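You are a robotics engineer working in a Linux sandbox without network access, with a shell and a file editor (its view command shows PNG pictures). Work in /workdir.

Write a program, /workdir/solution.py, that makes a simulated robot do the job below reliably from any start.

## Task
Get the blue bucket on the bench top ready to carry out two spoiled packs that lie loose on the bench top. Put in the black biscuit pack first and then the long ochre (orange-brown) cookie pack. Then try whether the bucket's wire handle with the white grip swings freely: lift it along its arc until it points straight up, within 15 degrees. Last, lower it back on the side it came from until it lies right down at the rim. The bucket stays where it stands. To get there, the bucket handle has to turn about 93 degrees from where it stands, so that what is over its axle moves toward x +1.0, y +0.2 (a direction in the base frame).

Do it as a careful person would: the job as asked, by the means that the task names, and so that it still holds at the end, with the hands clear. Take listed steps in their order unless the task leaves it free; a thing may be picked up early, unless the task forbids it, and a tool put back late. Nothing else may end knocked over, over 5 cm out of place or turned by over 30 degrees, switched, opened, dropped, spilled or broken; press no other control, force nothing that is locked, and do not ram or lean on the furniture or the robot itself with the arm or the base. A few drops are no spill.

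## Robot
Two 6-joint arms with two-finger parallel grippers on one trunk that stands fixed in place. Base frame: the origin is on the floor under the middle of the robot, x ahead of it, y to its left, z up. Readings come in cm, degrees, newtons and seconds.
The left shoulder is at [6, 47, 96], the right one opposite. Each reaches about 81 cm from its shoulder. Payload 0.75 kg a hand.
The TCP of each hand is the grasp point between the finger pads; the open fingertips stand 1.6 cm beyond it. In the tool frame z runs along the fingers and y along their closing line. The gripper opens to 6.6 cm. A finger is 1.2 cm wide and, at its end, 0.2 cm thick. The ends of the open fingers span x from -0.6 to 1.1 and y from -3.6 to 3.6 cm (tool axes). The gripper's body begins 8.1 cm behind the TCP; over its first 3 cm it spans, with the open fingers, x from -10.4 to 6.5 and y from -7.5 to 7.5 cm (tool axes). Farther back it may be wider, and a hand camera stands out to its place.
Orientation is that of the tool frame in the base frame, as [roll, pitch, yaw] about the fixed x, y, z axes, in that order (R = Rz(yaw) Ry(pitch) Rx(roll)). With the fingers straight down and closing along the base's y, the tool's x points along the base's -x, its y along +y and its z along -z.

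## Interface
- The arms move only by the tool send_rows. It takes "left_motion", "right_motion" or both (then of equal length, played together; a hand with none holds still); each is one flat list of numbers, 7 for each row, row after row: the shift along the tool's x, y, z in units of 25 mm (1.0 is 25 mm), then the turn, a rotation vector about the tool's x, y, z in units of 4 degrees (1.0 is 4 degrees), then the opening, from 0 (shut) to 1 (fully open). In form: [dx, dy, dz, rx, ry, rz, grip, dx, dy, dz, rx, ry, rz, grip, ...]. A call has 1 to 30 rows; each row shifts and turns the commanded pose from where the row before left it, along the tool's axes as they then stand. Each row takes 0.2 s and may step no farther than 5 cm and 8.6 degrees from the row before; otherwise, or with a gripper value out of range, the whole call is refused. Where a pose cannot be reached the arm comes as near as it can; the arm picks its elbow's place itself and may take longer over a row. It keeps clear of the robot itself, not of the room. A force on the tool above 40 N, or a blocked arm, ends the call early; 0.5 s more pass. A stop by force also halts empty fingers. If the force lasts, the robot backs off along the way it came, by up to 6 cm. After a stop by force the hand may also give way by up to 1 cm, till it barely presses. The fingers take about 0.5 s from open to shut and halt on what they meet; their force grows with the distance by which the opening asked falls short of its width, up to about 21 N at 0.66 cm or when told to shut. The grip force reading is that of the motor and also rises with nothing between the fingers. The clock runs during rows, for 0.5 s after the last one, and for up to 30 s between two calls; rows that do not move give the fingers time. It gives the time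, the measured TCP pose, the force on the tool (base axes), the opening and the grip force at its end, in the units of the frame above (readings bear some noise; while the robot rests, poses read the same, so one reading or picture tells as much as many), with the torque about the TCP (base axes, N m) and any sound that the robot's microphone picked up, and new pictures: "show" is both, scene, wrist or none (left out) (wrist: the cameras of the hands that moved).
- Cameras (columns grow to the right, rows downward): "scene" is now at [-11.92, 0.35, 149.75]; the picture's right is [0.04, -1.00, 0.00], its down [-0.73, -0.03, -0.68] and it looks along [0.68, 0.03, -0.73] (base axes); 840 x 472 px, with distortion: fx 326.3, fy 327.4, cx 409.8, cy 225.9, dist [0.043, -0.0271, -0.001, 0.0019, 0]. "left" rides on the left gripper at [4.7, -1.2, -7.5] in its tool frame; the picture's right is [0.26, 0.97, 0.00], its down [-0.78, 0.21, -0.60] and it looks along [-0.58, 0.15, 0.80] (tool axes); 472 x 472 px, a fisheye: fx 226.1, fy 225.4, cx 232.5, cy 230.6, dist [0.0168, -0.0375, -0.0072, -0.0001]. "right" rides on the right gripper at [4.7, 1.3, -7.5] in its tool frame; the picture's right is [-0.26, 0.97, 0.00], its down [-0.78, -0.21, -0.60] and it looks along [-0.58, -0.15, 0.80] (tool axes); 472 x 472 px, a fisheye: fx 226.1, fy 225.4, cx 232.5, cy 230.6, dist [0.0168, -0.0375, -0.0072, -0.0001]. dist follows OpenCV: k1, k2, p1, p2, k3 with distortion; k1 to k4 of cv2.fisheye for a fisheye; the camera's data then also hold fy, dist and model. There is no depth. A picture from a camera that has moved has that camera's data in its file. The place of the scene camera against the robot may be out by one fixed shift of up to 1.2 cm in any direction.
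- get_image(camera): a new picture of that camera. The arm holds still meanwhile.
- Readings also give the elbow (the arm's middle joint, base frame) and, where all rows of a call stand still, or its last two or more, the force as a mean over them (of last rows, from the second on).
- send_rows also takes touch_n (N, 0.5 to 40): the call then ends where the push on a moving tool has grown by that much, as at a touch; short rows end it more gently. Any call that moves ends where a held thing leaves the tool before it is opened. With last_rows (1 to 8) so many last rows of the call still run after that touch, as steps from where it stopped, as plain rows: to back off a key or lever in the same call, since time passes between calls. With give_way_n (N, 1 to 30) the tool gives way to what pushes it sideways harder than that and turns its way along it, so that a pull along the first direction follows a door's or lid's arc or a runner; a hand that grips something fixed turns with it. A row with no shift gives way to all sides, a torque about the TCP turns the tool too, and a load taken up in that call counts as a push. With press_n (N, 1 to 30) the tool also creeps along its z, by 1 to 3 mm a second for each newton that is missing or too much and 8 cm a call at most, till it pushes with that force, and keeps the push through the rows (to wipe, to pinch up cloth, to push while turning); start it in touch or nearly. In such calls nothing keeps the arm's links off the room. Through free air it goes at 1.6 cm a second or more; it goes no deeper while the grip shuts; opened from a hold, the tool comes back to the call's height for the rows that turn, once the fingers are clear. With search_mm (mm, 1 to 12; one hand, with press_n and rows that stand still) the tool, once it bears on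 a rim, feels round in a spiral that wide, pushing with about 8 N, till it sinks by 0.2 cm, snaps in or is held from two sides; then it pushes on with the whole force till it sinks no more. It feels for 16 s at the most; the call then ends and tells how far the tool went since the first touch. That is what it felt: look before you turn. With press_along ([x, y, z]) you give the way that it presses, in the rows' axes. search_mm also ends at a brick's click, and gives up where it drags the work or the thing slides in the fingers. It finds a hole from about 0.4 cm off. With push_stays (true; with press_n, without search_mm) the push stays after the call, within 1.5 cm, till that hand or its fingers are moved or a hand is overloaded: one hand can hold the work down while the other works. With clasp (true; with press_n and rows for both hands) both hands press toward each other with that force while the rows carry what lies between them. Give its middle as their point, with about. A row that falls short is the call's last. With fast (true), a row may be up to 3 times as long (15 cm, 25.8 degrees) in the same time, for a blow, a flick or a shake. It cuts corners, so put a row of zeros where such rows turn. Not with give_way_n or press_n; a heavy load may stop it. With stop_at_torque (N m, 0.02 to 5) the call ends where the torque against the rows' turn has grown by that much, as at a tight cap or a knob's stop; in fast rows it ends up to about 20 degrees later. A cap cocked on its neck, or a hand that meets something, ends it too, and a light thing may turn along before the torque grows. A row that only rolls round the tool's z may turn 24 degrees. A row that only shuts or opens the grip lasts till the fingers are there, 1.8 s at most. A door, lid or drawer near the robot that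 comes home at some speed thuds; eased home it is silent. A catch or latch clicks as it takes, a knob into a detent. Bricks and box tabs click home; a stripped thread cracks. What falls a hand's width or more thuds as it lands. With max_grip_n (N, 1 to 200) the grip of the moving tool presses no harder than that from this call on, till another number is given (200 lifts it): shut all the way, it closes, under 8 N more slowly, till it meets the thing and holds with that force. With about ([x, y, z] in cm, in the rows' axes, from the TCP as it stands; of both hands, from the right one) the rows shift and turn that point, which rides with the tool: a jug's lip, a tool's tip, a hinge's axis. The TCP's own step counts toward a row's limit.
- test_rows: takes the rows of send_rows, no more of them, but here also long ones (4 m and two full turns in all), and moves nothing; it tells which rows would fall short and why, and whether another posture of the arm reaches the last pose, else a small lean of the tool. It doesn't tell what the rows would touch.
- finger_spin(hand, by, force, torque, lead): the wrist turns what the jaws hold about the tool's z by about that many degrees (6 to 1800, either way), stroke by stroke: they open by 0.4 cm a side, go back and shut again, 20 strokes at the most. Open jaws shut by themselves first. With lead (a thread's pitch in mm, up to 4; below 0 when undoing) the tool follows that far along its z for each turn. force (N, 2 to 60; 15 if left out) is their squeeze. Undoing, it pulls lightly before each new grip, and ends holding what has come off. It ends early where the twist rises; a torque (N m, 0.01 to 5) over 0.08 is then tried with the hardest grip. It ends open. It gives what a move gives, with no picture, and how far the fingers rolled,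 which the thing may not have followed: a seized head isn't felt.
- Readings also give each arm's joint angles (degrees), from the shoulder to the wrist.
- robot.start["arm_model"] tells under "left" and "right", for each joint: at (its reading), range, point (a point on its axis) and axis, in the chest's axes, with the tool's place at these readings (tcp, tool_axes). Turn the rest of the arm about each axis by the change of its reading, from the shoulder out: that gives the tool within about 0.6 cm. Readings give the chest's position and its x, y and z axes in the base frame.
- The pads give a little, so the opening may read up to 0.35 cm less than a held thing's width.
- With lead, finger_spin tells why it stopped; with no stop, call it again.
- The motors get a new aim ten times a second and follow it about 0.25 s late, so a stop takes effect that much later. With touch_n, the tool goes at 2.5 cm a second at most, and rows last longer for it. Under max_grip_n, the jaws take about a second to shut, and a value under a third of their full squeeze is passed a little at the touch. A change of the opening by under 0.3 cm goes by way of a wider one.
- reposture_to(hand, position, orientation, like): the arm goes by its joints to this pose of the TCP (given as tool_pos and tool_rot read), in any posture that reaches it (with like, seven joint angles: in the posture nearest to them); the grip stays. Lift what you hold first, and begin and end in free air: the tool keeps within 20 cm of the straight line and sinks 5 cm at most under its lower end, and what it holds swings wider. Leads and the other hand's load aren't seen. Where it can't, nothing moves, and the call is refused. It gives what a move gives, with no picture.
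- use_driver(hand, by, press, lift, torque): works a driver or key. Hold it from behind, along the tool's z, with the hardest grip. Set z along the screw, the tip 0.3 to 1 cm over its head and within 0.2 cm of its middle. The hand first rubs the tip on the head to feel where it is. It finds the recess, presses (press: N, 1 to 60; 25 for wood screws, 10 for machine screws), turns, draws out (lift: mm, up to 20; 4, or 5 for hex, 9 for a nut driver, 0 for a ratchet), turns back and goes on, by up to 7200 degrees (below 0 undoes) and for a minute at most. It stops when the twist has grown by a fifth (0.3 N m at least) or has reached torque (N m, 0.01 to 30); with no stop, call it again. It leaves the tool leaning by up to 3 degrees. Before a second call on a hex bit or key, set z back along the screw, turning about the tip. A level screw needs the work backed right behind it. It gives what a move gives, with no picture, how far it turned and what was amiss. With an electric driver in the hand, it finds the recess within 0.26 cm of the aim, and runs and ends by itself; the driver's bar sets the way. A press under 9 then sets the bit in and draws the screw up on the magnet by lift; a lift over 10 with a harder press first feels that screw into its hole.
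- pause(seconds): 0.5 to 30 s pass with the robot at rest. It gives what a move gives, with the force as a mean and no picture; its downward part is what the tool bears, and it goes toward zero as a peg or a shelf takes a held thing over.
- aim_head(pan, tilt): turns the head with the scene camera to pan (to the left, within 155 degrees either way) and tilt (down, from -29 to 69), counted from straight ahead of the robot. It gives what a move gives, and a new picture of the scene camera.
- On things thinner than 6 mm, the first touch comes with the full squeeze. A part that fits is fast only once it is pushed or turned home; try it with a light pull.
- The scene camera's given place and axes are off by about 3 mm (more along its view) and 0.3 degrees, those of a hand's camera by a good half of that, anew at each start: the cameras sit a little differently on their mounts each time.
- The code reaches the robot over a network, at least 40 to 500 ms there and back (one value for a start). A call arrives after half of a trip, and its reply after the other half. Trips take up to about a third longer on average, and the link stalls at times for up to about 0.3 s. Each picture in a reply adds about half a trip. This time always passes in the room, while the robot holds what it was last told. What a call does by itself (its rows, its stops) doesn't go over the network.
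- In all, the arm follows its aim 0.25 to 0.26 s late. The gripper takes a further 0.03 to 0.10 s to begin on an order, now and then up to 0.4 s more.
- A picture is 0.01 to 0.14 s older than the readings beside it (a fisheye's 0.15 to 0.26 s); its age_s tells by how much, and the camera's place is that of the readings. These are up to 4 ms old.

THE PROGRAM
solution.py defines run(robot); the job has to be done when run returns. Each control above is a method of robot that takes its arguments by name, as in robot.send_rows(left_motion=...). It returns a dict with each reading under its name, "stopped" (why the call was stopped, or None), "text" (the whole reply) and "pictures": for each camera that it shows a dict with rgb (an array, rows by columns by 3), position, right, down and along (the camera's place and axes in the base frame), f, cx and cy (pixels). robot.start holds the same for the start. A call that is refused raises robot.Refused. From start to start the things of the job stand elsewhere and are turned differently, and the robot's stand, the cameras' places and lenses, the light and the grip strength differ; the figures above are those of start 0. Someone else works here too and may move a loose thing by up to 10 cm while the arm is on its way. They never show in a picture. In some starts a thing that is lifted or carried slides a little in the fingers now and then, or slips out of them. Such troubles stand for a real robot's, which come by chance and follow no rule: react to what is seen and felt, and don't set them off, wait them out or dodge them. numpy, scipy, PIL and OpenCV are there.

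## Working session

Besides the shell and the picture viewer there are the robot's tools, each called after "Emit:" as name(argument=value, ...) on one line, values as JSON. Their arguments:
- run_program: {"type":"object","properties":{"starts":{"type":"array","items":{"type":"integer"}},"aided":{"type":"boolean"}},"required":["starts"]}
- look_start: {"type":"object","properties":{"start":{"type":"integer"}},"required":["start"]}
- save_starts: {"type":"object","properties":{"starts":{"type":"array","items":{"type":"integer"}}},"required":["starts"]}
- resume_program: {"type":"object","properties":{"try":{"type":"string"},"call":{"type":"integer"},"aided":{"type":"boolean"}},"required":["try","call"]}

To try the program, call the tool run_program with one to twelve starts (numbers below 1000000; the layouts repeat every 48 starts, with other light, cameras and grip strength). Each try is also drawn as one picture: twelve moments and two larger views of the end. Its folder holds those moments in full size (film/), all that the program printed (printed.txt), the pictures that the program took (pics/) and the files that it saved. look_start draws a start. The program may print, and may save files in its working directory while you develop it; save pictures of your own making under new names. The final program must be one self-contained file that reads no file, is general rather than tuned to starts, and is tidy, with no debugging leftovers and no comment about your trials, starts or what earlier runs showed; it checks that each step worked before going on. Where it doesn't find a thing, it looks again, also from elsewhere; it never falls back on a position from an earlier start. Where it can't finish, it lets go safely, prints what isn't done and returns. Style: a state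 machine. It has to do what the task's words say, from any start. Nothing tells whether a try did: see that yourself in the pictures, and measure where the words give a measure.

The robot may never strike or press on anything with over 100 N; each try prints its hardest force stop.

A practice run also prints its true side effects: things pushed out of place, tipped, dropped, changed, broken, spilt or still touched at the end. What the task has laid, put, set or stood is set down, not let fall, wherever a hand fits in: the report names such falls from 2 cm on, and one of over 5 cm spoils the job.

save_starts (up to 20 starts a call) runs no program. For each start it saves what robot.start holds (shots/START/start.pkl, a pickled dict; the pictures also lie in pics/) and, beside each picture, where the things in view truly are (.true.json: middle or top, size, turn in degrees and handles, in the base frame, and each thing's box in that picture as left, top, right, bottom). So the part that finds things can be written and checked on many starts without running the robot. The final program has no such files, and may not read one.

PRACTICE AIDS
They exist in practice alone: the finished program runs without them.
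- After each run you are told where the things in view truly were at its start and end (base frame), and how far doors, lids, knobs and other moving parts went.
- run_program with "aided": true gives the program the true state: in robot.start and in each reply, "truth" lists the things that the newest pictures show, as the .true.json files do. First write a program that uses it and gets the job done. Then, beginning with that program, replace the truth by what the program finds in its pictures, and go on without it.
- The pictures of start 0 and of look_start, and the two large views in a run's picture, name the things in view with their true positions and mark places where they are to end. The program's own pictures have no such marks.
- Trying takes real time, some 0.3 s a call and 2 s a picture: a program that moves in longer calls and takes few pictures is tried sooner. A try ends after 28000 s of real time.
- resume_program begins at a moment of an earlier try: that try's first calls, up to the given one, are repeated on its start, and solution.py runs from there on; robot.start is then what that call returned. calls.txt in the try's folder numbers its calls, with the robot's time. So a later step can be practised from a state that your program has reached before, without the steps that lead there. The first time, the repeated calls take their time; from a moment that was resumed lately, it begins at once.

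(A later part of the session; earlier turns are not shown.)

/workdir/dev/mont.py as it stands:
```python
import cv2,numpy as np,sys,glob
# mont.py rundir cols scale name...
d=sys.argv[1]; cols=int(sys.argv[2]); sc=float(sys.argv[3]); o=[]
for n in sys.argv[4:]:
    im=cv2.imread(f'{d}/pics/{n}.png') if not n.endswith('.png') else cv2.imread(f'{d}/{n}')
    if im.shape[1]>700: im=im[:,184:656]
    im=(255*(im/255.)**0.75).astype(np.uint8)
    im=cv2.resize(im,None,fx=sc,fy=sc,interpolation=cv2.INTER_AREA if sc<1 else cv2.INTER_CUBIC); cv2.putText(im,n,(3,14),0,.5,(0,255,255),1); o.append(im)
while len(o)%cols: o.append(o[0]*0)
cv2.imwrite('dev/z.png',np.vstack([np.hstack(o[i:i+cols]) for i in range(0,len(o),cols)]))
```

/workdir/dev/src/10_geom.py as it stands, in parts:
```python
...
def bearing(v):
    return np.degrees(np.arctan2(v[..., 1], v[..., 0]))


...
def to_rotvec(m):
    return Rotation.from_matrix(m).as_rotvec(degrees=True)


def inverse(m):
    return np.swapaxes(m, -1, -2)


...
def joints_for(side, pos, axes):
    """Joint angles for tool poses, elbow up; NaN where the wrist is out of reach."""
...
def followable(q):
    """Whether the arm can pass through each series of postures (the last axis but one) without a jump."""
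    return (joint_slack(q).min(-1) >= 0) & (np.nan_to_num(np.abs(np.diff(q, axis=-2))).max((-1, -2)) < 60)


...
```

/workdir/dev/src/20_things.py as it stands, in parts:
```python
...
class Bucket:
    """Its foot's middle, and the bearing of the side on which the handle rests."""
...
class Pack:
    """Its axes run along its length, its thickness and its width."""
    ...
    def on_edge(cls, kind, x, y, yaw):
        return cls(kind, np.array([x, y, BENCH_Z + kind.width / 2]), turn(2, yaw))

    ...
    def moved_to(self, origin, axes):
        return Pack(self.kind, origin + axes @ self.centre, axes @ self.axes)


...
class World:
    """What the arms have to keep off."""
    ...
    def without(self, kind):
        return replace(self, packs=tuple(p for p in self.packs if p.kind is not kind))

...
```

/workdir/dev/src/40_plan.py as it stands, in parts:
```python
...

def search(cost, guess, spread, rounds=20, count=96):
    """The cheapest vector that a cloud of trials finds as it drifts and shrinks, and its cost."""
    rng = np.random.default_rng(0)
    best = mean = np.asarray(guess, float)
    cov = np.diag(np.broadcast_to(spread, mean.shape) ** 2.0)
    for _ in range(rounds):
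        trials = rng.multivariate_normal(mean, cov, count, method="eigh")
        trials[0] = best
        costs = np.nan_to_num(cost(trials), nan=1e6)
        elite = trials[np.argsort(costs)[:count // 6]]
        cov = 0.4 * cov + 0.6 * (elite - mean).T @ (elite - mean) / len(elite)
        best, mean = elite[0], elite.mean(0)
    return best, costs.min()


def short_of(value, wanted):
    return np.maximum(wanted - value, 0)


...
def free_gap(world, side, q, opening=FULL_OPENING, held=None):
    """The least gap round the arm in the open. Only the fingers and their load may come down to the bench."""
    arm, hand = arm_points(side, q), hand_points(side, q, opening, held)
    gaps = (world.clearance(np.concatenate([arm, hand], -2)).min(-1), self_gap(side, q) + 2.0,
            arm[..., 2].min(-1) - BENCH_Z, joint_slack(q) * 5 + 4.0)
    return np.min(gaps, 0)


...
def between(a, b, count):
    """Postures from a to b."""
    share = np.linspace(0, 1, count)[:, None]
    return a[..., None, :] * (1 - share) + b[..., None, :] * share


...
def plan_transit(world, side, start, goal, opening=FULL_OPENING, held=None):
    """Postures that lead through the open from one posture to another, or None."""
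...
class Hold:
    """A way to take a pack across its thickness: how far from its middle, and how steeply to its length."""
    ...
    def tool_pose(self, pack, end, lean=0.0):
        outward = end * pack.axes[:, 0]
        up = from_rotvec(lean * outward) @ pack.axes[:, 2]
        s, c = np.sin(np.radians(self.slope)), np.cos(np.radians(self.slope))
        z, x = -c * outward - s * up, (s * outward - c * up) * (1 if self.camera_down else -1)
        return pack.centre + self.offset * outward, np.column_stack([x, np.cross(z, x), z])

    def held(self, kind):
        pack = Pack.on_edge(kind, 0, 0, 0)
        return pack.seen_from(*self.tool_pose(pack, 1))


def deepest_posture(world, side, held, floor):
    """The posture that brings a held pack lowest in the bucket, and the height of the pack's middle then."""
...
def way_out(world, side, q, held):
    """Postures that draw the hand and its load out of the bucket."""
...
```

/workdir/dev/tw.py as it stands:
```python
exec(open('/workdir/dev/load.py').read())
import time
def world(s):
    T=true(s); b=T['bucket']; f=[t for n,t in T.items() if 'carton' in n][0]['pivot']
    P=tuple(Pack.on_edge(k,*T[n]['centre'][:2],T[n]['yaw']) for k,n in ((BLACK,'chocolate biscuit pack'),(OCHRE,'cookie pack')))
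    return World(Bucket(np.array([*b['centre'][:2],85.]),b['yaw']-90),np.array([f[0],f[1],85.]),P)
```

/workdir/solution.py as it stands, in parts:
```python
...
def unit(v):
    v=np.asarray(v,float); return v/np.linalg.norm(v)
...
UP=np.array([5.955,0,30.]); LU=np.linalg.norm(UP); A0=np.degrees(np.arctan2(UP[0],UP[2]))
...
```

```bash
cd /workdir && cat >> dev/src/40_plan.py <<'E'


def grasp_paths(world, side, pos, axes):
    """Postures that come in to tool poses along the fingers, and that lift from there; and their least gap."""
    axes = axes[..., None, :, :]
    approach = joints_for(side, between(pos - APPROACH * axes[..., 0, :, 2], pos, 5), axes)
    lift = joints_for(side, between(pos, pos + 5 * UP, 3), axes)
    both = np.concatenate([approach, lift], -2)
    good = followable(both)
    gap = np.full(good.shape, -9.0)
    if good.any():
        gap[good] = free_gap(world, side, both[good]).min(-1)
    return approach, lift, gap
E
sed -i 's/^def search(cost, guess/APPROACH = 9.0\n\n\ndef search(cost, guess/' dev/src/40_plan.py
cat > dev/src/50_arm.py <<'E'


# ---------------------------------------------------------------- moving the arms

class Trouble(Exception):
    """A step did not work."""


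class Arm:
    """Sends series of postures as rows and keeps track of the commanded pose."""

    def __init__(self, robot, side):
        self.robot, self.side = robot, side
        self.read(robot.start)
        self.aim_pos, self.aim_axes = self.pos, self.axes
        self.opening = FULL_OPENING if self.width > FULL_OPENING - 0.3 else self.width

    def read(self, reply):
        self.pos = np.array(reply[self.side + "_tool_pos"], float)
        self.axes = Rotation.from_euler("xyz", reply[self.side + "_tool_rot"], degrees=True).as_matrix()
        self.width = reply[self.side + "_grip_width"]
        self.squeeze = reply[self.side + "_finger_force"]
        self.reply = reply

    def posture_of(self, pos, axes):
        wrist = pos - HAND_LENGTH * axes[:, 2] - SHOULDER[self.side]
        return joints_for(self.side, pos - unit(wrist) * short_of(60.5, np.linalg.norm(wrist)), axes)

    @property
    def posture(self):
        return self.posture_of(self.pos, self.axes)

    @property
    def aim(self):
        return self.posture_of(self.aim_pos, self.aim_axes)

    def send(self, rows, **options):
        try:
            reply = self.robot.send_rows(**{self.side + "_motion": np.ravel(rows).tolist()}, **options)
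        except self.robot.Refused as refusal:
            raise Trouble(f"the {self.side} arm's rows were refused: {refusal}") from None
        self.read(reply)
        if reply["stopped"]:
            self.aim_pos, self.aim_axes = self.pos, self.axes
            raise Trouble(reply["stopped"])

    def follow(self, path, step=3.5, **options):
        """Go through the postures, by at most step cm and twice as many degrees a row."""
        corners = np.vstack([self.aim, path])
        dense = np.vstack([between(a, b, int(np.abs(b - a).max()) + 2)[1:] for a, b in zip(corners, corners[1:])])
        pos, axes = tool_pose(self.side, np.vstack([corners[:1], dense]))
        effort = np.max([np.linalg.norm(np.diff(pos, axis=0), axis=1),
                         np.linalg.norm(to_rotvec(inverse(axes[:-1]) @ axes[1:]), axis=1) / 2,
                         np.abs(np.diff(np.vstack([corners[:1], dense]), axis=0)).max(1) / 2.5], 0)
        way = np.concatenate([[0], np.cumsum(effort + 1e-6)])
        ease = np.ones(int(way[-1] / step) + 2)
        ease[[0, -1]] = 0.5
        marks = np.cumsum(ease) / ease.sum() * way[-1]
        stops = np.column_stack([np.interp(marks, way, joint) for joint in np.vstack([corners[:1], dense]).T])
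        for batch in np.array_split(stops, (len(stops) + 29) // 30):
            rows = []
            for pos, axes in zip(*tool_pose(self.side, batch)):
                rows.append([*(pos - self.aim_pos) @ self.aim_axes / 2.5, *to_rotvec(self.aim_axes.T @ axes) / 4,
                             self.opening / FULL_OPENING])
                self.aim_pos, self.aim_axes = pos, axes
            self.send(rows, **options)
        if np.linalg.norm(self.pos - self.aim_pos) > 4.5:
            self.aim_pos, self.aim_axes = self.pos, self.axes
            raise Trouble(f"the {self.side} arm did not get where it was sent")

    def settle(self, q, within=0.3):
        """Lead the command past the posture until the soft joints have come to it."""
        for _ in range(3):
            if np.linalg.norm(tool_pose(self.side, q)[0] - self.pos) < within:
                break
            lead = np.clip(self.aim + 0.8 * (q - self.posture), q - 3.5, q + 3.5)
            self.follow([np.clip(lead, JOINT_LOW - 1.5, JOINT_HIGH + 1.5)])

    def set_opening(self, opening, rows=2, **options):
        steps = np.linspace(min(self.opening, FULL_OPENING), opening, rows + 1)[1:]
        self.opening = opening
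        self.send([[0] * 6 + [s / FULL_OPENING] for s in steps], **options)

    def look(self):
        """A picture of the hand's camera."""
        reply = self.robot.get_image(camera=self.side)
        self.read(reply)
        return reply["pictures"][self.side]
E
cat > dev/build.sh <<'E'
#!/bin/bash
# build.sh [extra files...] -> solution.py
cd /workdir; cat dev/src/*.py "$@" > solution.py; python3 -m py_compile solution.py && wc -l solution.py
E
chmod +x dev/build.sh
cat > dev/aid.py <<'E'


np.set_printoptions(precision=2, suppress=True, linewidth=190)
NAMES={BLACK:'chocolate biscuit pack',OCHRE:'cookie pack'}
def truth(d,name):
    c=[t for t in d.get('truth',[]) if name in t['name'] and (name!='bucket' or t['name']==name)]
    c=[t for t in c if t.get('centre',[0,0,0])[1]>-60 or 'carton' in name]
    return c[0] if c else None
def true_world(d):
    b=truth(d,'bucket'); f=truth(d,'carton')['pivot']
    P=tuple(Pack.on_edge(k,*truth(d,n)['centre'][:2],truth(d,n)['yaw']) for k,n in NAMES.items())
    return World(Bucket(np.array([*b['centre'][:2],85.]),b['yaw']-90),np.array([f[0],f[1],85.]),P)
def say(tag,A,q=None):
    d=A.reply; e=A.pos-(A.aim_pos if q is None else tool_pose(A.side,q)[0])
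    print(tag,A.side,'t',d['t'],'p',A.pos,'err',e,'f',d[A.side+'_wrist_force'],'w',A.width,A.squeeze,'q',A.posture.round(),d.get('sound',''))
E
cat > dev/e5.py <<'E'
def run(robot):
    W=true_world(robot.start)
    for side,pack in zip(('right','left'),W.packs):
        A=Arm(robot,side); W=W.without(pack.kind); name=NAMES[pack.kind]
        def tell(tag,held=None):
            A.look(); d=robot.get_image(camera='scene'); t=truth(d,name) or truth(A.reply,name); say(tag,A)
            if t: print('    ',t,'in tool',(np.array(t['centre'])-A.pos)@A.axes, 'planned',held.centre if held else '')
        opts=[]
        for hold in (Hold(5,48,False),Hold(5,55,False),Hold(5,45),Hold(5,32)):
            for end in (1,-1):
                ap,lift,gap=grasp_paths(W,side,*hold.tool_pose(pack,end)); print(hold,end,gap)
                if gap>0.8: opts.append((hold,end,ap,lift))
        hold,end,ap,lift=opts[0]; held=hold.held(pack.kind)
        A.follow(plan_transit(W,side,A.aim,ap[0])); A.settle(ap[0]); tell('pre')
        A.follow(ap,1.5); A.settle(ap[-1]); tell('at')
        A.set_opening(0,3); tell('shut',held)
        A.follow(lift,1.0); tell('lift',held)
        q,c=deepest_posture(W,side,held,FLOOR_Z+(0 if pack.kind is BLACK else 1)); out=way_out(W,side,q,held); print(q,c,held.moved_to(*tool_pose(side,q)))
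        A.follow(plan_transit(W,side,A.aim,out[-1],3,held),2.5); tell('over',held)
        A.follow(out[::-1][:len(out)//2],1.5); tell('half',held)
        A.follow(out[::-1][len(out)//2:],1.2); A.settle(q); tell('down',held)
        A.set_opening(FULL_OPENING,6); tell('open')
        A.follow(out,2); tell('out')
        A.follow(plan_transit(W,side,A.aim,HOME)); say('home',A)
E
dev/build.sh dev/aid.py dev/e5.py; python3 - <<'E'
exec(open('/workdir/dev/tw.py').read())
for s in (1,3,6,7,9,20,24,25,29):
  W=world(s); o=[]
  for side,pack in zip(('right','left'),W.packs):
    W=W.without(pack.kind)
    o.append((np.linalg.norm((W.bucket.foot-SHOULDER[side])[:2]).round(),np.array([grasp_paths(W,side,*hold.tool_pose(pack,end))[2] for hold in (Hold(5,48,False),Hold(5,55,False),Hold(5,45),Hold(5,32)) for end in (1,-1)]).round(1)))
  print(s,o)
E
```

```text
648 solution.py
1 [(np.float64(61.0), array([  3.2,  -9. ,   4.4, -10.7,   4.4,  -9. ,   2.2,  -9. ])), (np.float64(65.0), array([-9. ,  2.8, -9. ,  4.4, -9. ,  4. , -9. ,  1.8]))]
3 [(np.float64(59.0), array([-1.2,  3.2, -1.3,  4.4, -1.3,  4.4, -9. ,  2.2])), (np.float64(66.0), array([-4.5,  2.8, -3.4,  4.4, -9. ,  4. , -9. ,  1.8]))]
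6 [(np.float64(64.0), array([ 3.2, -9. ,  4.4, -1.3,  3.4, -9. ,  2.2, -9. ])), (np.float64(63.0), array([-9. , -9. , -9. ,  1.5, -9. , -9. , -9. , -9. ]))]
7 [(np.float64(62.0), array([ 2.9, -9. ,  3.8, -1.9,  2.2, -9. ,  0.7, -9. ])), (np.float64(66.0), array([ 1. ,  2.8,  2.1,  4.4,  3. ,  4. , -0.6,  1.8]))]
9 [(np.float64(62.0), array([-6.3,  3.2, -5.6,  4.4, -4.7,  4.4, -9. ,  2.2])), (np.float64(70.0), array([2.8, 2.8, 3.5, 4.4, 3. , 4. , 1.8, 1.8]))]
20 [(np.float64(61.0), array([3.2, 3.2, 3.6, 3.8, 3.2, 3.8, 1.6, 2.2])), (np.float64(64.0), array([-9. ,  2.8, -9. ,  4.4, -9. ,  4. , -9. ,  1.8]))]
24 [(np.float64(62.0), array([-9. ,  3.2, -9. ,  4.4, -9. ,  4.4, -9. ,  2.2])), (np.float64(63.0), array([ 2.8, -9. ,  3.9, -9. ,  4. , -9. ,  1.8, -9. ]))]
25 [(np.float64(59.0), array([-4.5, -5. , -4.5, -4.2, -4.6, -9. , -4.4, -9. ])), (np.float64(67.0), array([-9. ,  2.8, -9. ,  4.4, -9. ,  4. , -9. ,  1.8]))]
29 [(np.float64(65.0), array([-9. ,  3.2, -9. ,  4.4, -9. ,  4.4, -9. ,  2.2])), (np.float64(63.0), array([ 0.2, -9. ,  0.8, -1.1,  1.8, -9. , -9. , -9. ]))]
```

Emit:
run_program(starts=[24], aided=true)

```text
start 24: the program crashed; ended at 5 s after 3 calls; force stops 0; side effects: none; picture: runs/009_start24/film.png
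truly, at the start (base frame, cm): chocolate biscuit pack middle [47.7, -29.7, 88.7], turned 81.0 degrees; bucket middle [47.5, -1.0, 98.2], turned 116.0 degrees; cookie pack middle [50.0, 38.8, 88.3], turned 108.0 degrees; bucket handle middle [59.4, 4.8, 108.8], turned to 93.0 degrees (shut 93.0, open -93.0); stock carton left flap middle [58.8, -37.0, 108.6], turned to 52.3 degrees (shut -90.0, open 60.0)
truly, at the end (base frame, cm): chocolate biscuit pack middle [55.7, -33.0, 88.7], turned 84.0 degrees; bucket middle [47.5, -1.0, 98.2], turned 116.0 degrees; cookie pack middle [50.0, 38.8, 88.3], turned 108.0 degrees; bucket handle middle [59.4, 4.8, 108.8], turned to 93.0 degrees (shut 93.0, open -93.0); stock carton left flap middle [58.8, -37.0, 108.6], turned to 52.3 degrees (shut -90.0, open 60.0); stock carton middle [82.0, -37.0, 94.9], turned 0.0 degrees; stock carton front flap middle [82.0, -54.3, 108.8], turned to 55.4 degrees (shut -90.0, open 60.0); crisp bag middle [87.6, -37.0, 97.5], turned -90.0 degrees; stock carton back flap middle [82.0, -20.9, 110.1], turned to 38.2 degrees (shut -90.0, open 60.0)
truly, parts that move: bucket handle turns from 93 (shut) to -93 (open) degrees: 93 at the start, 93 to 93 on the way, 93 at the end; stock carton left flap turns from -90 (shut) to 60 (open) degrees: 52.3 at the start, 52.3 to 52.3 on the way, 52.3 at the end; stock carton front flap turns from -90 (shut) to 60 (open) degrees: 55.4 at the start, 55.4 to 55.4 on the way, 55.4 at the end; stock carton back flap turns from -90 (shut) to 60 (open) degrees: 38.2 at the start, 38.2 to 38.2 on the way, 38.2 at the end
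Hold(offset=5, slope=48, camera_down=False) 1 -9.0
Hold(offset=5, slope=48, camera_down=False) -1 3.182087192973455
Hold(offset=5, slope=55, camera_down=False) 1 -9.0
Hold(offset=5, slope=55, camera_down=False) -1 4.390618123468177
Hold(offset=5, slope=45, camera_down=True) 1 -9.0
Hold(offset=5, slope=45, camera_down=True) -1 4.386396103067895
Hold(offset=5, slope=32, camera_down=True) 1 -9.0
Hold(offset=5, slope=32, camera_down=True) -1 2.2227156966935837
Traceback (most recent call last):
  File "solution.py", line 638, in run
    A.follow(plan_transit(W,side,A.aim,ap[0])); A.settle(ap[0]); tell('pre')
                                                                 ~~~~^^^^^^^
  File "solution.py", line 630, in tell
    A.look(); d=robot.get_image(camera='scene'); t=truth(d,name) or truth(A.reply,name); say(tag,A)
    ~~~~~~^^
  File "solution.py", line 608, in look
    self.read(reply)
    ~~~~~~~~~^^^^^^^
  File "solution.py", line 540, in read
    self.pos = np.array(reply[self.side + "_tool_pos"], float)
                        ~~~~~^^^^^^^^^^^^^^^^^^^^^^^^^
KeyError: 'right_tool_pos'
```

```bash
cd /workdir && python3 - <<'E'
p='dev/src/50_arm.py'; s=open(p).read()
s=s.replace('''        reply = self.robot.get_image(camera=self.side)
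        self.read(reply)
        return reply["pictures"][self.side]
''','''        return self.robot.get_image(camera=self.side)["pictures"][self.side]
''');open(p,'w').write(s)
E
cat >> dev/aid.py <<'E'
def true_pack(robot,kind,side):
    for cam in (side,'scene'):
        t=truth(robot.get_image(camera=cam),NAMES[kind])
        if t: break
    if 'yaw' in t: return Pack.on_edge(kind,*t['centre'][:2],t['yaw'])
    c=np.array(t['corners']); print('   corners',t); d=np.linalg.svd((c-c.mean(0))[:,:2])[2][0]
    return Pack.on_edge(kind,*t['centre'][:2],bearing(d))
E
cat > dev/e5.py <<'E'
def run(robot):
    W=true_world(robot.start)
    for side,pack in zip(('right','left'),W.packs):
        A=Arm(robot,side); W=W.without(pack.kind); name=NAMES[pack.kind]
        def tell(tag,held=None):
            e=robot.get_image(camera=side); d=robot.get_image(camera='scene'); t=truth(d,name) or truth(e,name); say(tag,A)
            if t: print('    ',t,'in tool',(np.array(t['centre'])-A.pos)@A.axes, 'planned',held.centre if held else '')
        for k in range(3):
            opts=[]
            for hold in (Hold(5,48,False),Hold(5,55,False),Hold(5,45),Hold(5,32)):
                for end in (1,-1):
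                    ap,lift,gap=grasp_paths(W,side,*hold.tool_pose(pack,end)); print(hold,end,gap)
                    if gap>0.8: opts.append((hold,end,ap,lift))
            hold,end,ap,lift=opts[0]; held=hold.held(pack.kind)
            A.follow(plan_transit(replace(W,packs=W.packs+(pack,)),side,A.aim,ap[0])); A.settle(ap[0]); say('pre',A)
            old,pack=pack,true_pack(robot,pack.kind,side)
            if np.linalg.norm(old.centre-pack.centre)<0.5: break
        A.follow(ap,1.5); A.settle(ap[-1]); tell('at')
        A.set_opening(0,3); tell('shut',held)
        A.follow(lift,1.0); tell('lift',held)
        q,c=deepest_posture(W,side,held,FLOOR_Z+(0 if pack.kind is BLACK else 1)); out=way_out(W,side,q,held); print(q,c,held.moved_to(*tool_pose(side,q)))
        A.follow(plan_transit(W,side,A.aim,out[-1],3,held),2.5); tell('over',held)
        A.follow(out[::-1][:len(out)//2],1.5); tell('half',held)
        A.follow(out[::-1][len(out)//2:],1.2); A.settle(q); tell('down',held)
        A.set_opening(FULL_OPENING,6); tell('open')
        A.follow(out,2); tell('out')
        A.follow(plan_transit(W,side,A.aim,HOME)); say('home',A)
E
dev/build.sh dev/aid.py dev/e5.py
```

```text
656 solution.py
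```

Emit:
run_program(starts=[20], aided=true)

```text
start 20: the program ran to its end; ended at 104 s after 57 calls; force stops 0; side effects: darkchoc was dropped, not set down; chocolate biscuit pack was let fall 5 cm into its place; picture: runs/010_start20/film.png
truly, at the start (base frame, cm): chocolate biscuit pack middle [25.8, -34.0, 88.7], turned 96.0 degrees; bucket middle [47.4, -2.0, 98.2], turned -92.0 degrees; cookie pack middle [44.1, 25.7, 88.3], turned -57.0 degrees; bucket handle middle [34.1, -1.5, 108.8], turned to 93.0 degrees (shut 93.0, open -93.0); stock carton left flap middle [53.8, -42.0, 108.6], turned to 52.3 degrees (shut -90.0, open 60.0); clear key middle [64.0, 44.5, 93.3], slid to -0.0 (shut 0.0, open 0.3); print key middle [64.0, 49.5, 93.3], slid to -0.0 (shut 0.0, open 0.3)
truly, at the end (base frame, cm): chocolate biscuit pack middle [46.6, -2.9, 87.6]; bucket middle [48.6, -3.1, 98.2], turned -93.0 degrees; bucket handle middle [35.3, -2.5, 108.8], turned to 93.0 degrees (shut 93.0, open -93.0); stock carton left flap middle [53.8, -42.0, 108.6], turned to 52.3 degrees (shut -90.0, open 60.0); clear key middle [64.0, 44.5, 93.3], slid to -0.0 (shut 0.0, open 0.3); print key middle [64.0, 49.5, 93.3], slid to -0.0 (shut 0.0, open 0.3); station power switch middle [69.6, 47.0, 93.2], turned to 12.0 degrees (shut -12.0, open 12.0)
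truly, parts that move: bucket handle turns from 93 (shut) to -93 (open) degrees: 93 at the start, 93 to 93 on the way, 93 at the end; stock carton left flap turns from -90 (shut) to 60 (open) degrees: 52.3 at the start, 52.3 to 52.3 on the way, 52.3 at the end; clear key slides from 0 (shut) to 3 (open) mm: -0 at the start, -0 to -0 on the way, -0 at the end; print key slides from 0 (shut) to 3 (open) mm: -0 at the start, -0 to -0 on the way, -0 at the end; stock carton back flap turns from -90 (shut) to 60 (open) degrees: 38.2 at the start, 38.2 to 38.2 on the way, 38.2 at the end; station power switch turns from -12 (shut) to 12 (open) degrees: 12 at the start, 12 to 12 on the way, 12 at the end; label roll lid turns from 0 (shut) to 93 (open) degrees: -0 at the start, -0 to -0 on the way, -0 at the end; spray bottle trigger turns from 0 (shut) to 20 (open) degrees: -0 at the start, -0 to -0 on the way, -0 at the end

     {'name': 'cookie pack', 'centre': [43.1, 25.1, 88.6], 'corners': [[48.1, 19.4, 92.0], [40.6, 33.4, 90.7], [37.6, 30.6, 85.7], [42.8, 17.0, 86.5]], 'top_z': 92.4} in tool [3.92 1.1  3.12] planned [3.72 0.   3.35]
lift left t 65.0 p [41.16 29.95 92.17] err [-0.22  0.06 -1.18] f [0.3, -1.8, -11.0] w 0.14 30.0 q [-12.  -1. 130. -56.  34. -92.] 
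     {'name': 'cookie pack', 'centre': [43.5, 25.3, 92.4], 'corners': [[50.2, 20.7, 94.4], [40.5, 33.2, 94.8], [36.7, 29.8, 90.7], [44.7, 17.4, 89.6]], 'top_z': 95.9} in tool [4.07 0.56 3.2 ] planned [3.72 0.   3.35]
[-50.23  45.06  40.53  -0.1   63.35  64.41] 95.05552137711017 Pack(kind=Kind(name='ochre cookie pack', length=17.4, thickness=5.6, width=6.7), centre=array([50.78, -1.63, 94.45]), axes=array([[-0.56,  0.83,  0.06],
       [-0.37, -0.32,  0.87],
       [ 0.74,  0.46,  0.49]]))
over left t 80.2 p [ 44.84  -3.07 125.79] err [ 0.18 -0.17 -0.59] f [-15.5, 19.4, -18.2] w 0.11 30.3 q [-51.  31.  26.  -4.  61.  57.] 
     {'name': 'cookie pack', 'centre': [47.3, -0.8, 118.2], 'corners': [[50.6, 4.3, 113.0], [46.2, 5.4, 112.6], [44.0, -6.3, 123.1], [48.6, -6.8, 123.8]], 'top_z': 126.7} in tool [ 6.82 -3.54  3.13] planned [3.72 0.   3.35]
half left t 83.7 p [ 46.48  -5.37 114.24] err [ 0.07 -0.15 -0.75] f [-5.2, 5.8, -2.0] w 0.16 30.3 q [-51.  38.  30.  -4.  62.  55.] 
     {'name': 'cookie pack', 'centre': [48.2, -5.0, 105.8], 'corners': [[51.6, -1.8, 99.3], [47.6, 0.2, 99.2], [44.7, -8.8, 112.1], [49.1, -10.2, 112.3]], 'top_z': 115.0} in tool [ 5.16 -3.51  5.95] planned [3.72 0.   3.35]
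down left t 89.7 p [47.99 -3.52 98.21] err [ 0.24 -0.04  0.89] f [0.8, -1.1, 7.7] w 0.11 30.6 q [-50.  45.  40.   0.  64.  65.] 
     {'name': 'cookie pack', 'centre': [52.0, -6.5, 92.7], 'corners': [[57.9, -7.0, 87.5], [48.6, -1.2, 97.8], [45.6, -6.5, 97.5], [55.2, -11.2, 89.2]], 'top_z': 100.3} in tool [0.48 1.69 7.23] planned [3.72 0.   3.35]
open left t 93.1 p [47.96 -3.38 97.19] err [ 0.21  0.1  -0.13] f [-1.0, 2.5, 3.5] w 6.56 0.1 q [-50.  46.  41.   0.  64.  65.] 
     {'name': 'cookie pack', 'centre': [52.7, 0.5, 91.0], 'corners': [[58.3, -6.5, 89.7], [52.8, 7.3, 95.6], [46.8, 7.1, 92.5], [52.6, -6.4, 86.4]], 'top_z': 97.0} in tool [ 6.81 -0.17  5.42] planned 
out left t 98.4 p [ 45.54  -3.87 123.38] err [ 0.88 -0.97 -3.  ] f [1.0, 0.8, -5.8] w 6.56 0.1 q [-51.  33.  25.  -4.  61.  57.] 
home left t 103.8 p [ 30.76  46.73 115.63] err [ 0.55 -0.27 -0.18] f [10.8, -0.8, 8.4] w 6.56 0.0 q [ -0. -18.  90.  -0. 108.  -0.]
```

```bash
cd /workdir && cut -c1-250 runs/010_start20/printed.txt | grep -v '^Hold'; ls runs/010_start20/pics | grep png | tr '\n' ' '
```

```text
pre right t 6.5 p [ 24.79 -22.92  95.56] err [0.14 0.12 0.12] f [0.6, -1.5, 3.8] w 6.59 0.0 q [ 65.  16.  99. -21. 101. -28.] 
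at right t 9.3 p [ 25.39 -28.99  88.57] err [ 0.11  0.04 -0.18] f [4.3, 10.2, -0.4] w 6.59 0.1 q [ 60.  16. 116. -23.  86. -26.] 
     {'name': 'chocolate biscuit pack', 'centre': [25.8, -34.0, 88.7], 'size': [16.0, 4.5, 7.5], 'yaw': 96.0, 'tilt': 0, 'foot_top_z': [85.0, 92.5]} in tool [3.77 0.13 3.32] planned 
shut right t 12.2 p [ 25.43 -29.08  88.49] err [ 0.15 -0.05 -0.26] f [2.7, 6.1, -0.9] w 2.16 27.7 q [ 60.  16. 116. -24.  85. -26.] 
     {'name': 'chocolate biscuit pack', 'centre': [25.9, -33.9, 88.8], 'corners': [[26.6, -41.8, 89.5], [25.7, -25.7, 91.7], [25.1, -25.7, 88.8], [26.0, -41.8, 92.3]], 'top_z': 92.5} in tool [3.76 0.05 3.07] planned [3.72 0.   3.35]
lift right t 15.2 p [ 25.11 -29.39  92.87] err [-0.17 -0.36 -0.88] f [1.1, -0.4, -11.0] w 2.13 28.8 q [ 60.  11. 114. -23.  93. -29.] 
     {'name': 'chocolate biscuit pack', 'centre': [25.4, -34.1, 93.2], 'corners': [[26.1, -42.0, 93.9], [25.4, -25.9, 96.0], [24.8, -25.9, 93.1], [25.5, -42.0, 91.1]], 'top_z': 96.9} in tool [3.63 0.2  3.03] planned [3.72 0.   3.35]
[ 46.88  41.16  45.82   0.06  68.45 -41.36] 93.85575701447782 Pack(kind=Kind(name='black biscuit pack', length=16.0, thickness=4.5, width=7.5), centre=array([49.71, -3.88, 93.85]), axes=array([[-0.2 , -0.96, -0.2 ],
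       [ 0.5 ,  0.07, -0.86],
       [ 0.84, -0.27,  0.47]]))
over right t 25.7 p [ 46.97  -4.3  126.84] err [-0.1   0.16 -0.58] f [-11.2, -10.6, -9.8] w 2.11 28.9 q [ 47.  23.  35.  -3.  65. -44.] 
     {'name': 'chocolate biscuit pack', 'centre': [49.6, -5.1, 122.9], 'corners': [[55.1, -2.9, 116.5], [46.4, -0.5, 129.5], [44.2, -7.5, 129.5], [52.8, -9.7, 118.8]], 'top_z': 129.8} in tool [3.54 0.24 3.24] planned [3.72 0.   3.35]
half right t 29.5 p [ 48.65  -1.41 113.97] err [ 0.05  0.03 -0.13] f [-5.8, -4.1, -1.8] w 2.11 28.5 q [ 47.  31.  40.  -1.  67. -44.] 
     {'name': 'chocolate biscuit pack', 'centre': [50.5, -2.9, 109.7], 'corners': [[55.2, -2.1, 104.9], [48.4, 2.7, 116.0], [46.2, -4.6, 114.9], [52.6, -8.5, 103.4]], 'top_z': 117.7} in tool [3.6  0.29 3.29] planned [3.72 0.   3.35]
down right t 34.1 p [48.75 -1.41 97.94] err [ 0.04 -0.04 -0.11] f [3.8, 4.3, 5.9] w 2.11 28.8 q [ 47.  41.  46.  -0.  69. -42.] 
     {'name': 'chocolate biscuit pack', 'centre': [49.5, -3.9, 93.8], 'corners': [[50.8, 1.6, 97.6], [49.1, 3.0, 99.1], [47.7, -9.0, 91.1], [49.9, -10.7, 88.5]], 'top_z': 102.6} in tool [3.65 0.26 3.25] planned [3.72 0.   3.35]
open right t 38.4 p [48.65 -1.38 97.86] err [-0.06 -0.01 -0.19] f [8.5, 10.8, 5.6] w 6.56 0.0 q [ 47.  41.  46.   0.  69. -42.] 
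     {'name': 'chocolate biscuit pack', 'centre': [48.3, -3.4, 92.9], 'corners': [[51.0, -8.9, 90.2], [47.3, 3.8, 97.7], [45.8, 2.1, 95.6], [49.3, -10.5, 88.0]], 'top_z': 101.3} in tool [3.44 1.55 3.82] planned 
out right t 43.4 p [ 47.66  -3.27 124.51] err [ 0.59  1.19 -2.91] f [0.3, 1.4, -8.7] w 6.56 0.0 q [ 47.  25.  35.  -3.  64. -44.] 
     {'name': 'chocolate biscuit pack', 'centre': [45.4, -2.3, 87.6], 'corners': [[51.4, -8.4, 87.9], [45.9, 6.3, 87.6], [39.2, 3.9, 87.6], [44.8, -10.9, 87.4]], 'top_z': 89.7} in tool [19.56 24.18 20.03] planned 
home right t 48.5 p [ 30.74 -47.01 115.45] err [ 0.53 -0.01 -0.36] f [12.5, 0.7, 8.8] w 6.56 0.0 q [  0. -18.  91.  -0. 108.  -1.] 
pre left t 54.5 p [38.2  34.9  95.17] err [0.19 0.02 0.48] f [2.6, 1.9, 6.4] w 6.59 0.0 q [ -2. -11. 135. -53.  43. -89.] 
at left t 57.3 p [41.18 30.03 88.33] err [-0.2   0.14 -0.02] f [-10.1, 4.1, 3.4] w 6.59 0.2 q [-12.   5. 133. -72.  30. -74.] 
     {'name': 'cookie pack', 'centre': [44.1, 25.7, 88.3], 'size': [17.4, 5.6, 6.7], 'yaw': -57.0, 'tilt': 0, 'foot_top_z': [85.0, 91.7]} in tool [ 3.87 -0.11  3.5 ] planned 
shut left t 61.5 p [41.31 29.9  88.33] err [-0.07  0.01 -0.02] f [-3.5, 1.9, 2.7] w 0.11 30.0 q [-12.   5. 133. -72.  30. -74.] 
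     {'name': 'cookie pack', 'centre': [43.1, 25.1, 88.6], 'corners': [[48.1, 19.4, 92.0], [40.6, 33.4, 90.7], [37.6, 30.6, 85.7], [42.8, 17.0, 86.5]], 'top_z': 92.4} in tool [3.92 1.1  3.12] planned [3.72 0.   3.35]
lift left t 65.0 p [41.16 29.95 92.17] err [-0.22  0.06 -1.18] f [0.3, -1.8, -11.0] w 0.14 30.0 q [-12.  -1. 130. -56.  34. -92.] 
     {'name': 'cookie pack', 'centre': [43.5, 25.3, 92.4], 'corners': [[50.2, 20.7, 94.4], [40.5, 33.2, 94.8], [36.7, 29.8, 90.7], [44.7, 17.4, 89.6]], 'top_z': 95.9} in tool [4.07 0.56 3.2 ] planned [3.72 0.   3.35]
[-50.23  45.06  40.53  -0.1   63.35  64.41] 95.05552137711017 Pack(kind=Kind(name='ochre cookie pack', length=17.4, thickness=5.6, width=6.7), centre=array([50.78, -1.63, 94.45]), axes=array([[-0.56,  0.83,  0.06],
       [-0.37, -0.32,  0.87],
       [ 0.74,  0.46,  0.49]]))
over left t 80.2 p [ 44.84  -3.07 125.79] err [ 0.18 -0.17 -0.59] f [-15.5, 19.4, -18.2] w 0.11 30.3 q [-51.  31.  26.  -4.  61.  57.] 
     {'name': 'cookie pack', 'centre': [47.3, -0.8, 118.2], 'corners': [[50.6, 4.3, 113.0], [46.2, 5.4, 112.6], [44.0, -6.3, 123.1], [48.6, -6.8, 123.8]], 'top_z': 126.7} in tool [ 6.82 -3.54  3.13] planned [3.72 0.   3.35]
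half left t 83.7 p [ 46.48  -5.37 114.24] err [ 0.07 -0.15 -0.75] f [-5.2, 5.8, -2.0] w 0.16 30.3 q [-51.  38.  30.  -4.  62.  55.] 
     {'name': 'cookie pack', 'centre': [48.2, -5.0, 105.8], 'corners': [[51.6, -1.8, 99.3], [47.6, 0.2, 99.2], [44.7, -8.8, 112.1], [49.1, -10.2, 112.3]], 'top_z': 115.0} in tool [ 5.16 -3.51  5.95] planned [3.72 0.   3.35]
down left t 89.7 p [47.99 -3.52 98.21] err [ 0.24 -0.04  0.89] f [0.8, -1.1, 7.7] w 0.11 30.6 q [-50.  45.  40.   0.  64.  65.] 
     {'name': 'cookie pack', 'centre': [52.0, -6.5, 92.7], 'corners': [[57.9, -7.0, 87.5], [48.6, -1.2, 97.8], [45.6, -6.5, 97.5], [55.2, -11.2, 89.2]], 'top_z': 100.3} in tool [0.48 1.69 7.23] planned [3.72 0.   3.35]
open left t 93.1 p [47.96 -3.38 97.19] err [ 0.21  0.1  -0.13] f [-1.0, 2.5, 3.5] w 6.56 0.1 q [-50.  46.  41.   0.  64.  65.] 
     {'name': 'cookie pack', 'centre': [52.7, 0.5, 91.0], 'corners': [[58.3, -6.5, 89.7], [52.8, 7.3, 95.6], [46.8, 7.1, 92.5], [52.6, -6.4, 86.4]], 'top_z': 97.0} in tool [ 6.81 -0.17  5.42] planned 
out left t 98.4 p [ 45.54  -3.87 123.38] err [ 0.88 -0.97 -3.  ] f [1.0, 0.8, -5.8] w 6.56 0.1 q [-51.  33.  25.  -4.  61.  57.] 
home left t 103.8 p [ 30.76  46.73 115.63] err [ 0.55 -0.27 -0.18] f [10.8, -0.8, 8.4] w 6.56 0.0 q [ -0. -18.  90.  -0. 108.  -0.] 
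000_left.png 000_right.png 000_scene.png 003_right.png 005_right.png 006_scene.png 008_right.png 009_scene.png 011_right.png 012_scene.png 015_right.png 016_scene.png 018_right.png 019_scene.png 021_right.png 022_scene.png 024_right.png 025_scene.png 027_right.png 028_scene.png 033_left.png 035_left.png 036_scene.png 038_left.png 039_scene.png 041_left.png 042_scene.png 047_left.png 048_scene.png 050_left.png 051_scene.png 055_left.png 056_scene.png 058_left.png 059_scene.png 061_left.png 062_scene.png 
```

View /workdir/runs/010_start20/film.png

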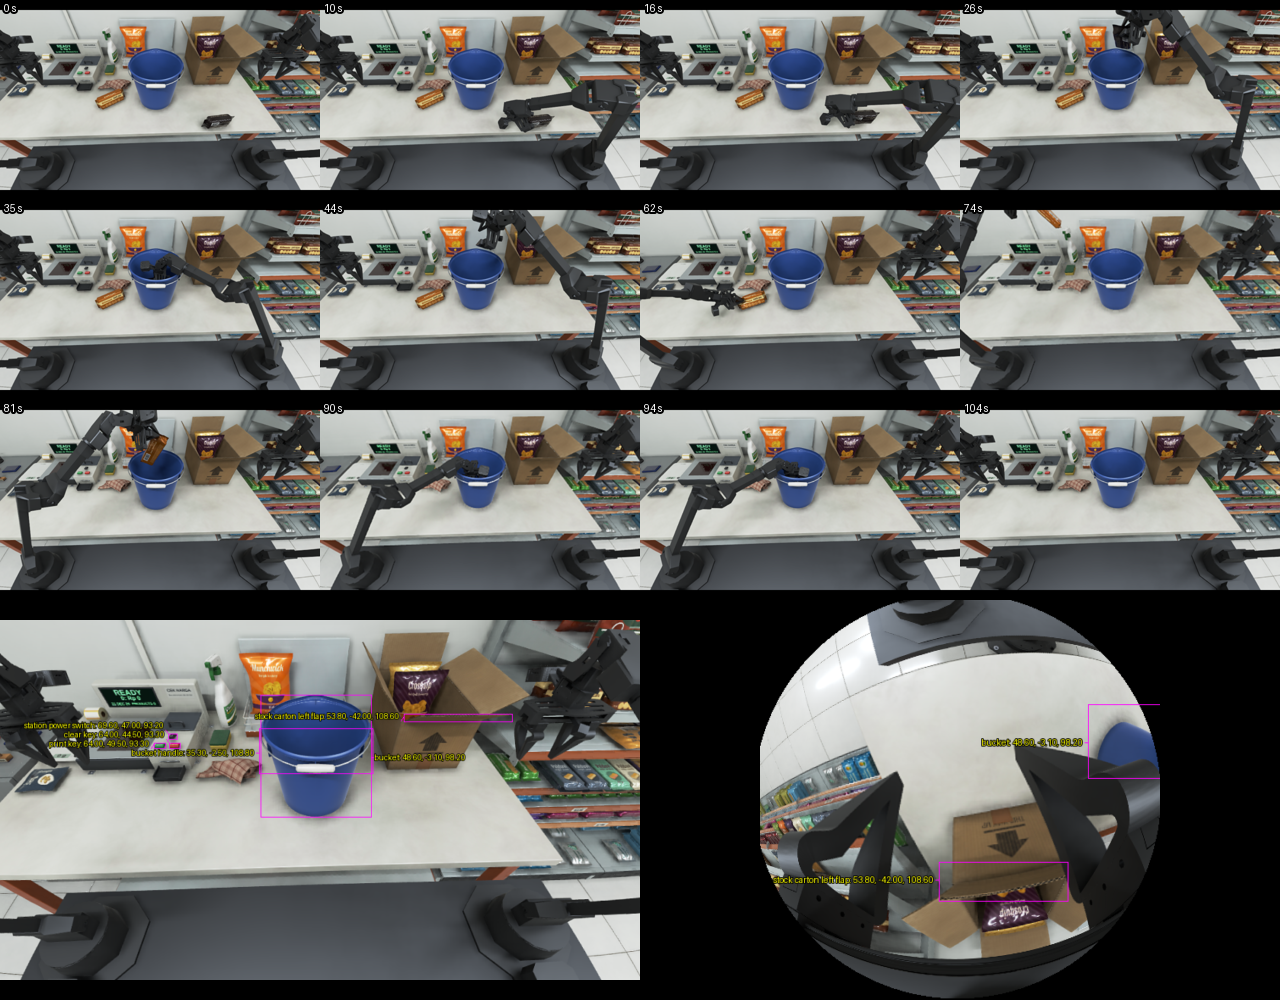

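```bash
cd /workdir && python3 dev/mont.py runs/010_start20 4 1 003_right 005_right 008_right 015_right 021_right 024_right 027_right 033_left 035_left 038_left 041_left 047_left 050_left 055_left 058_left 061_left
```

```text
(no output)
```

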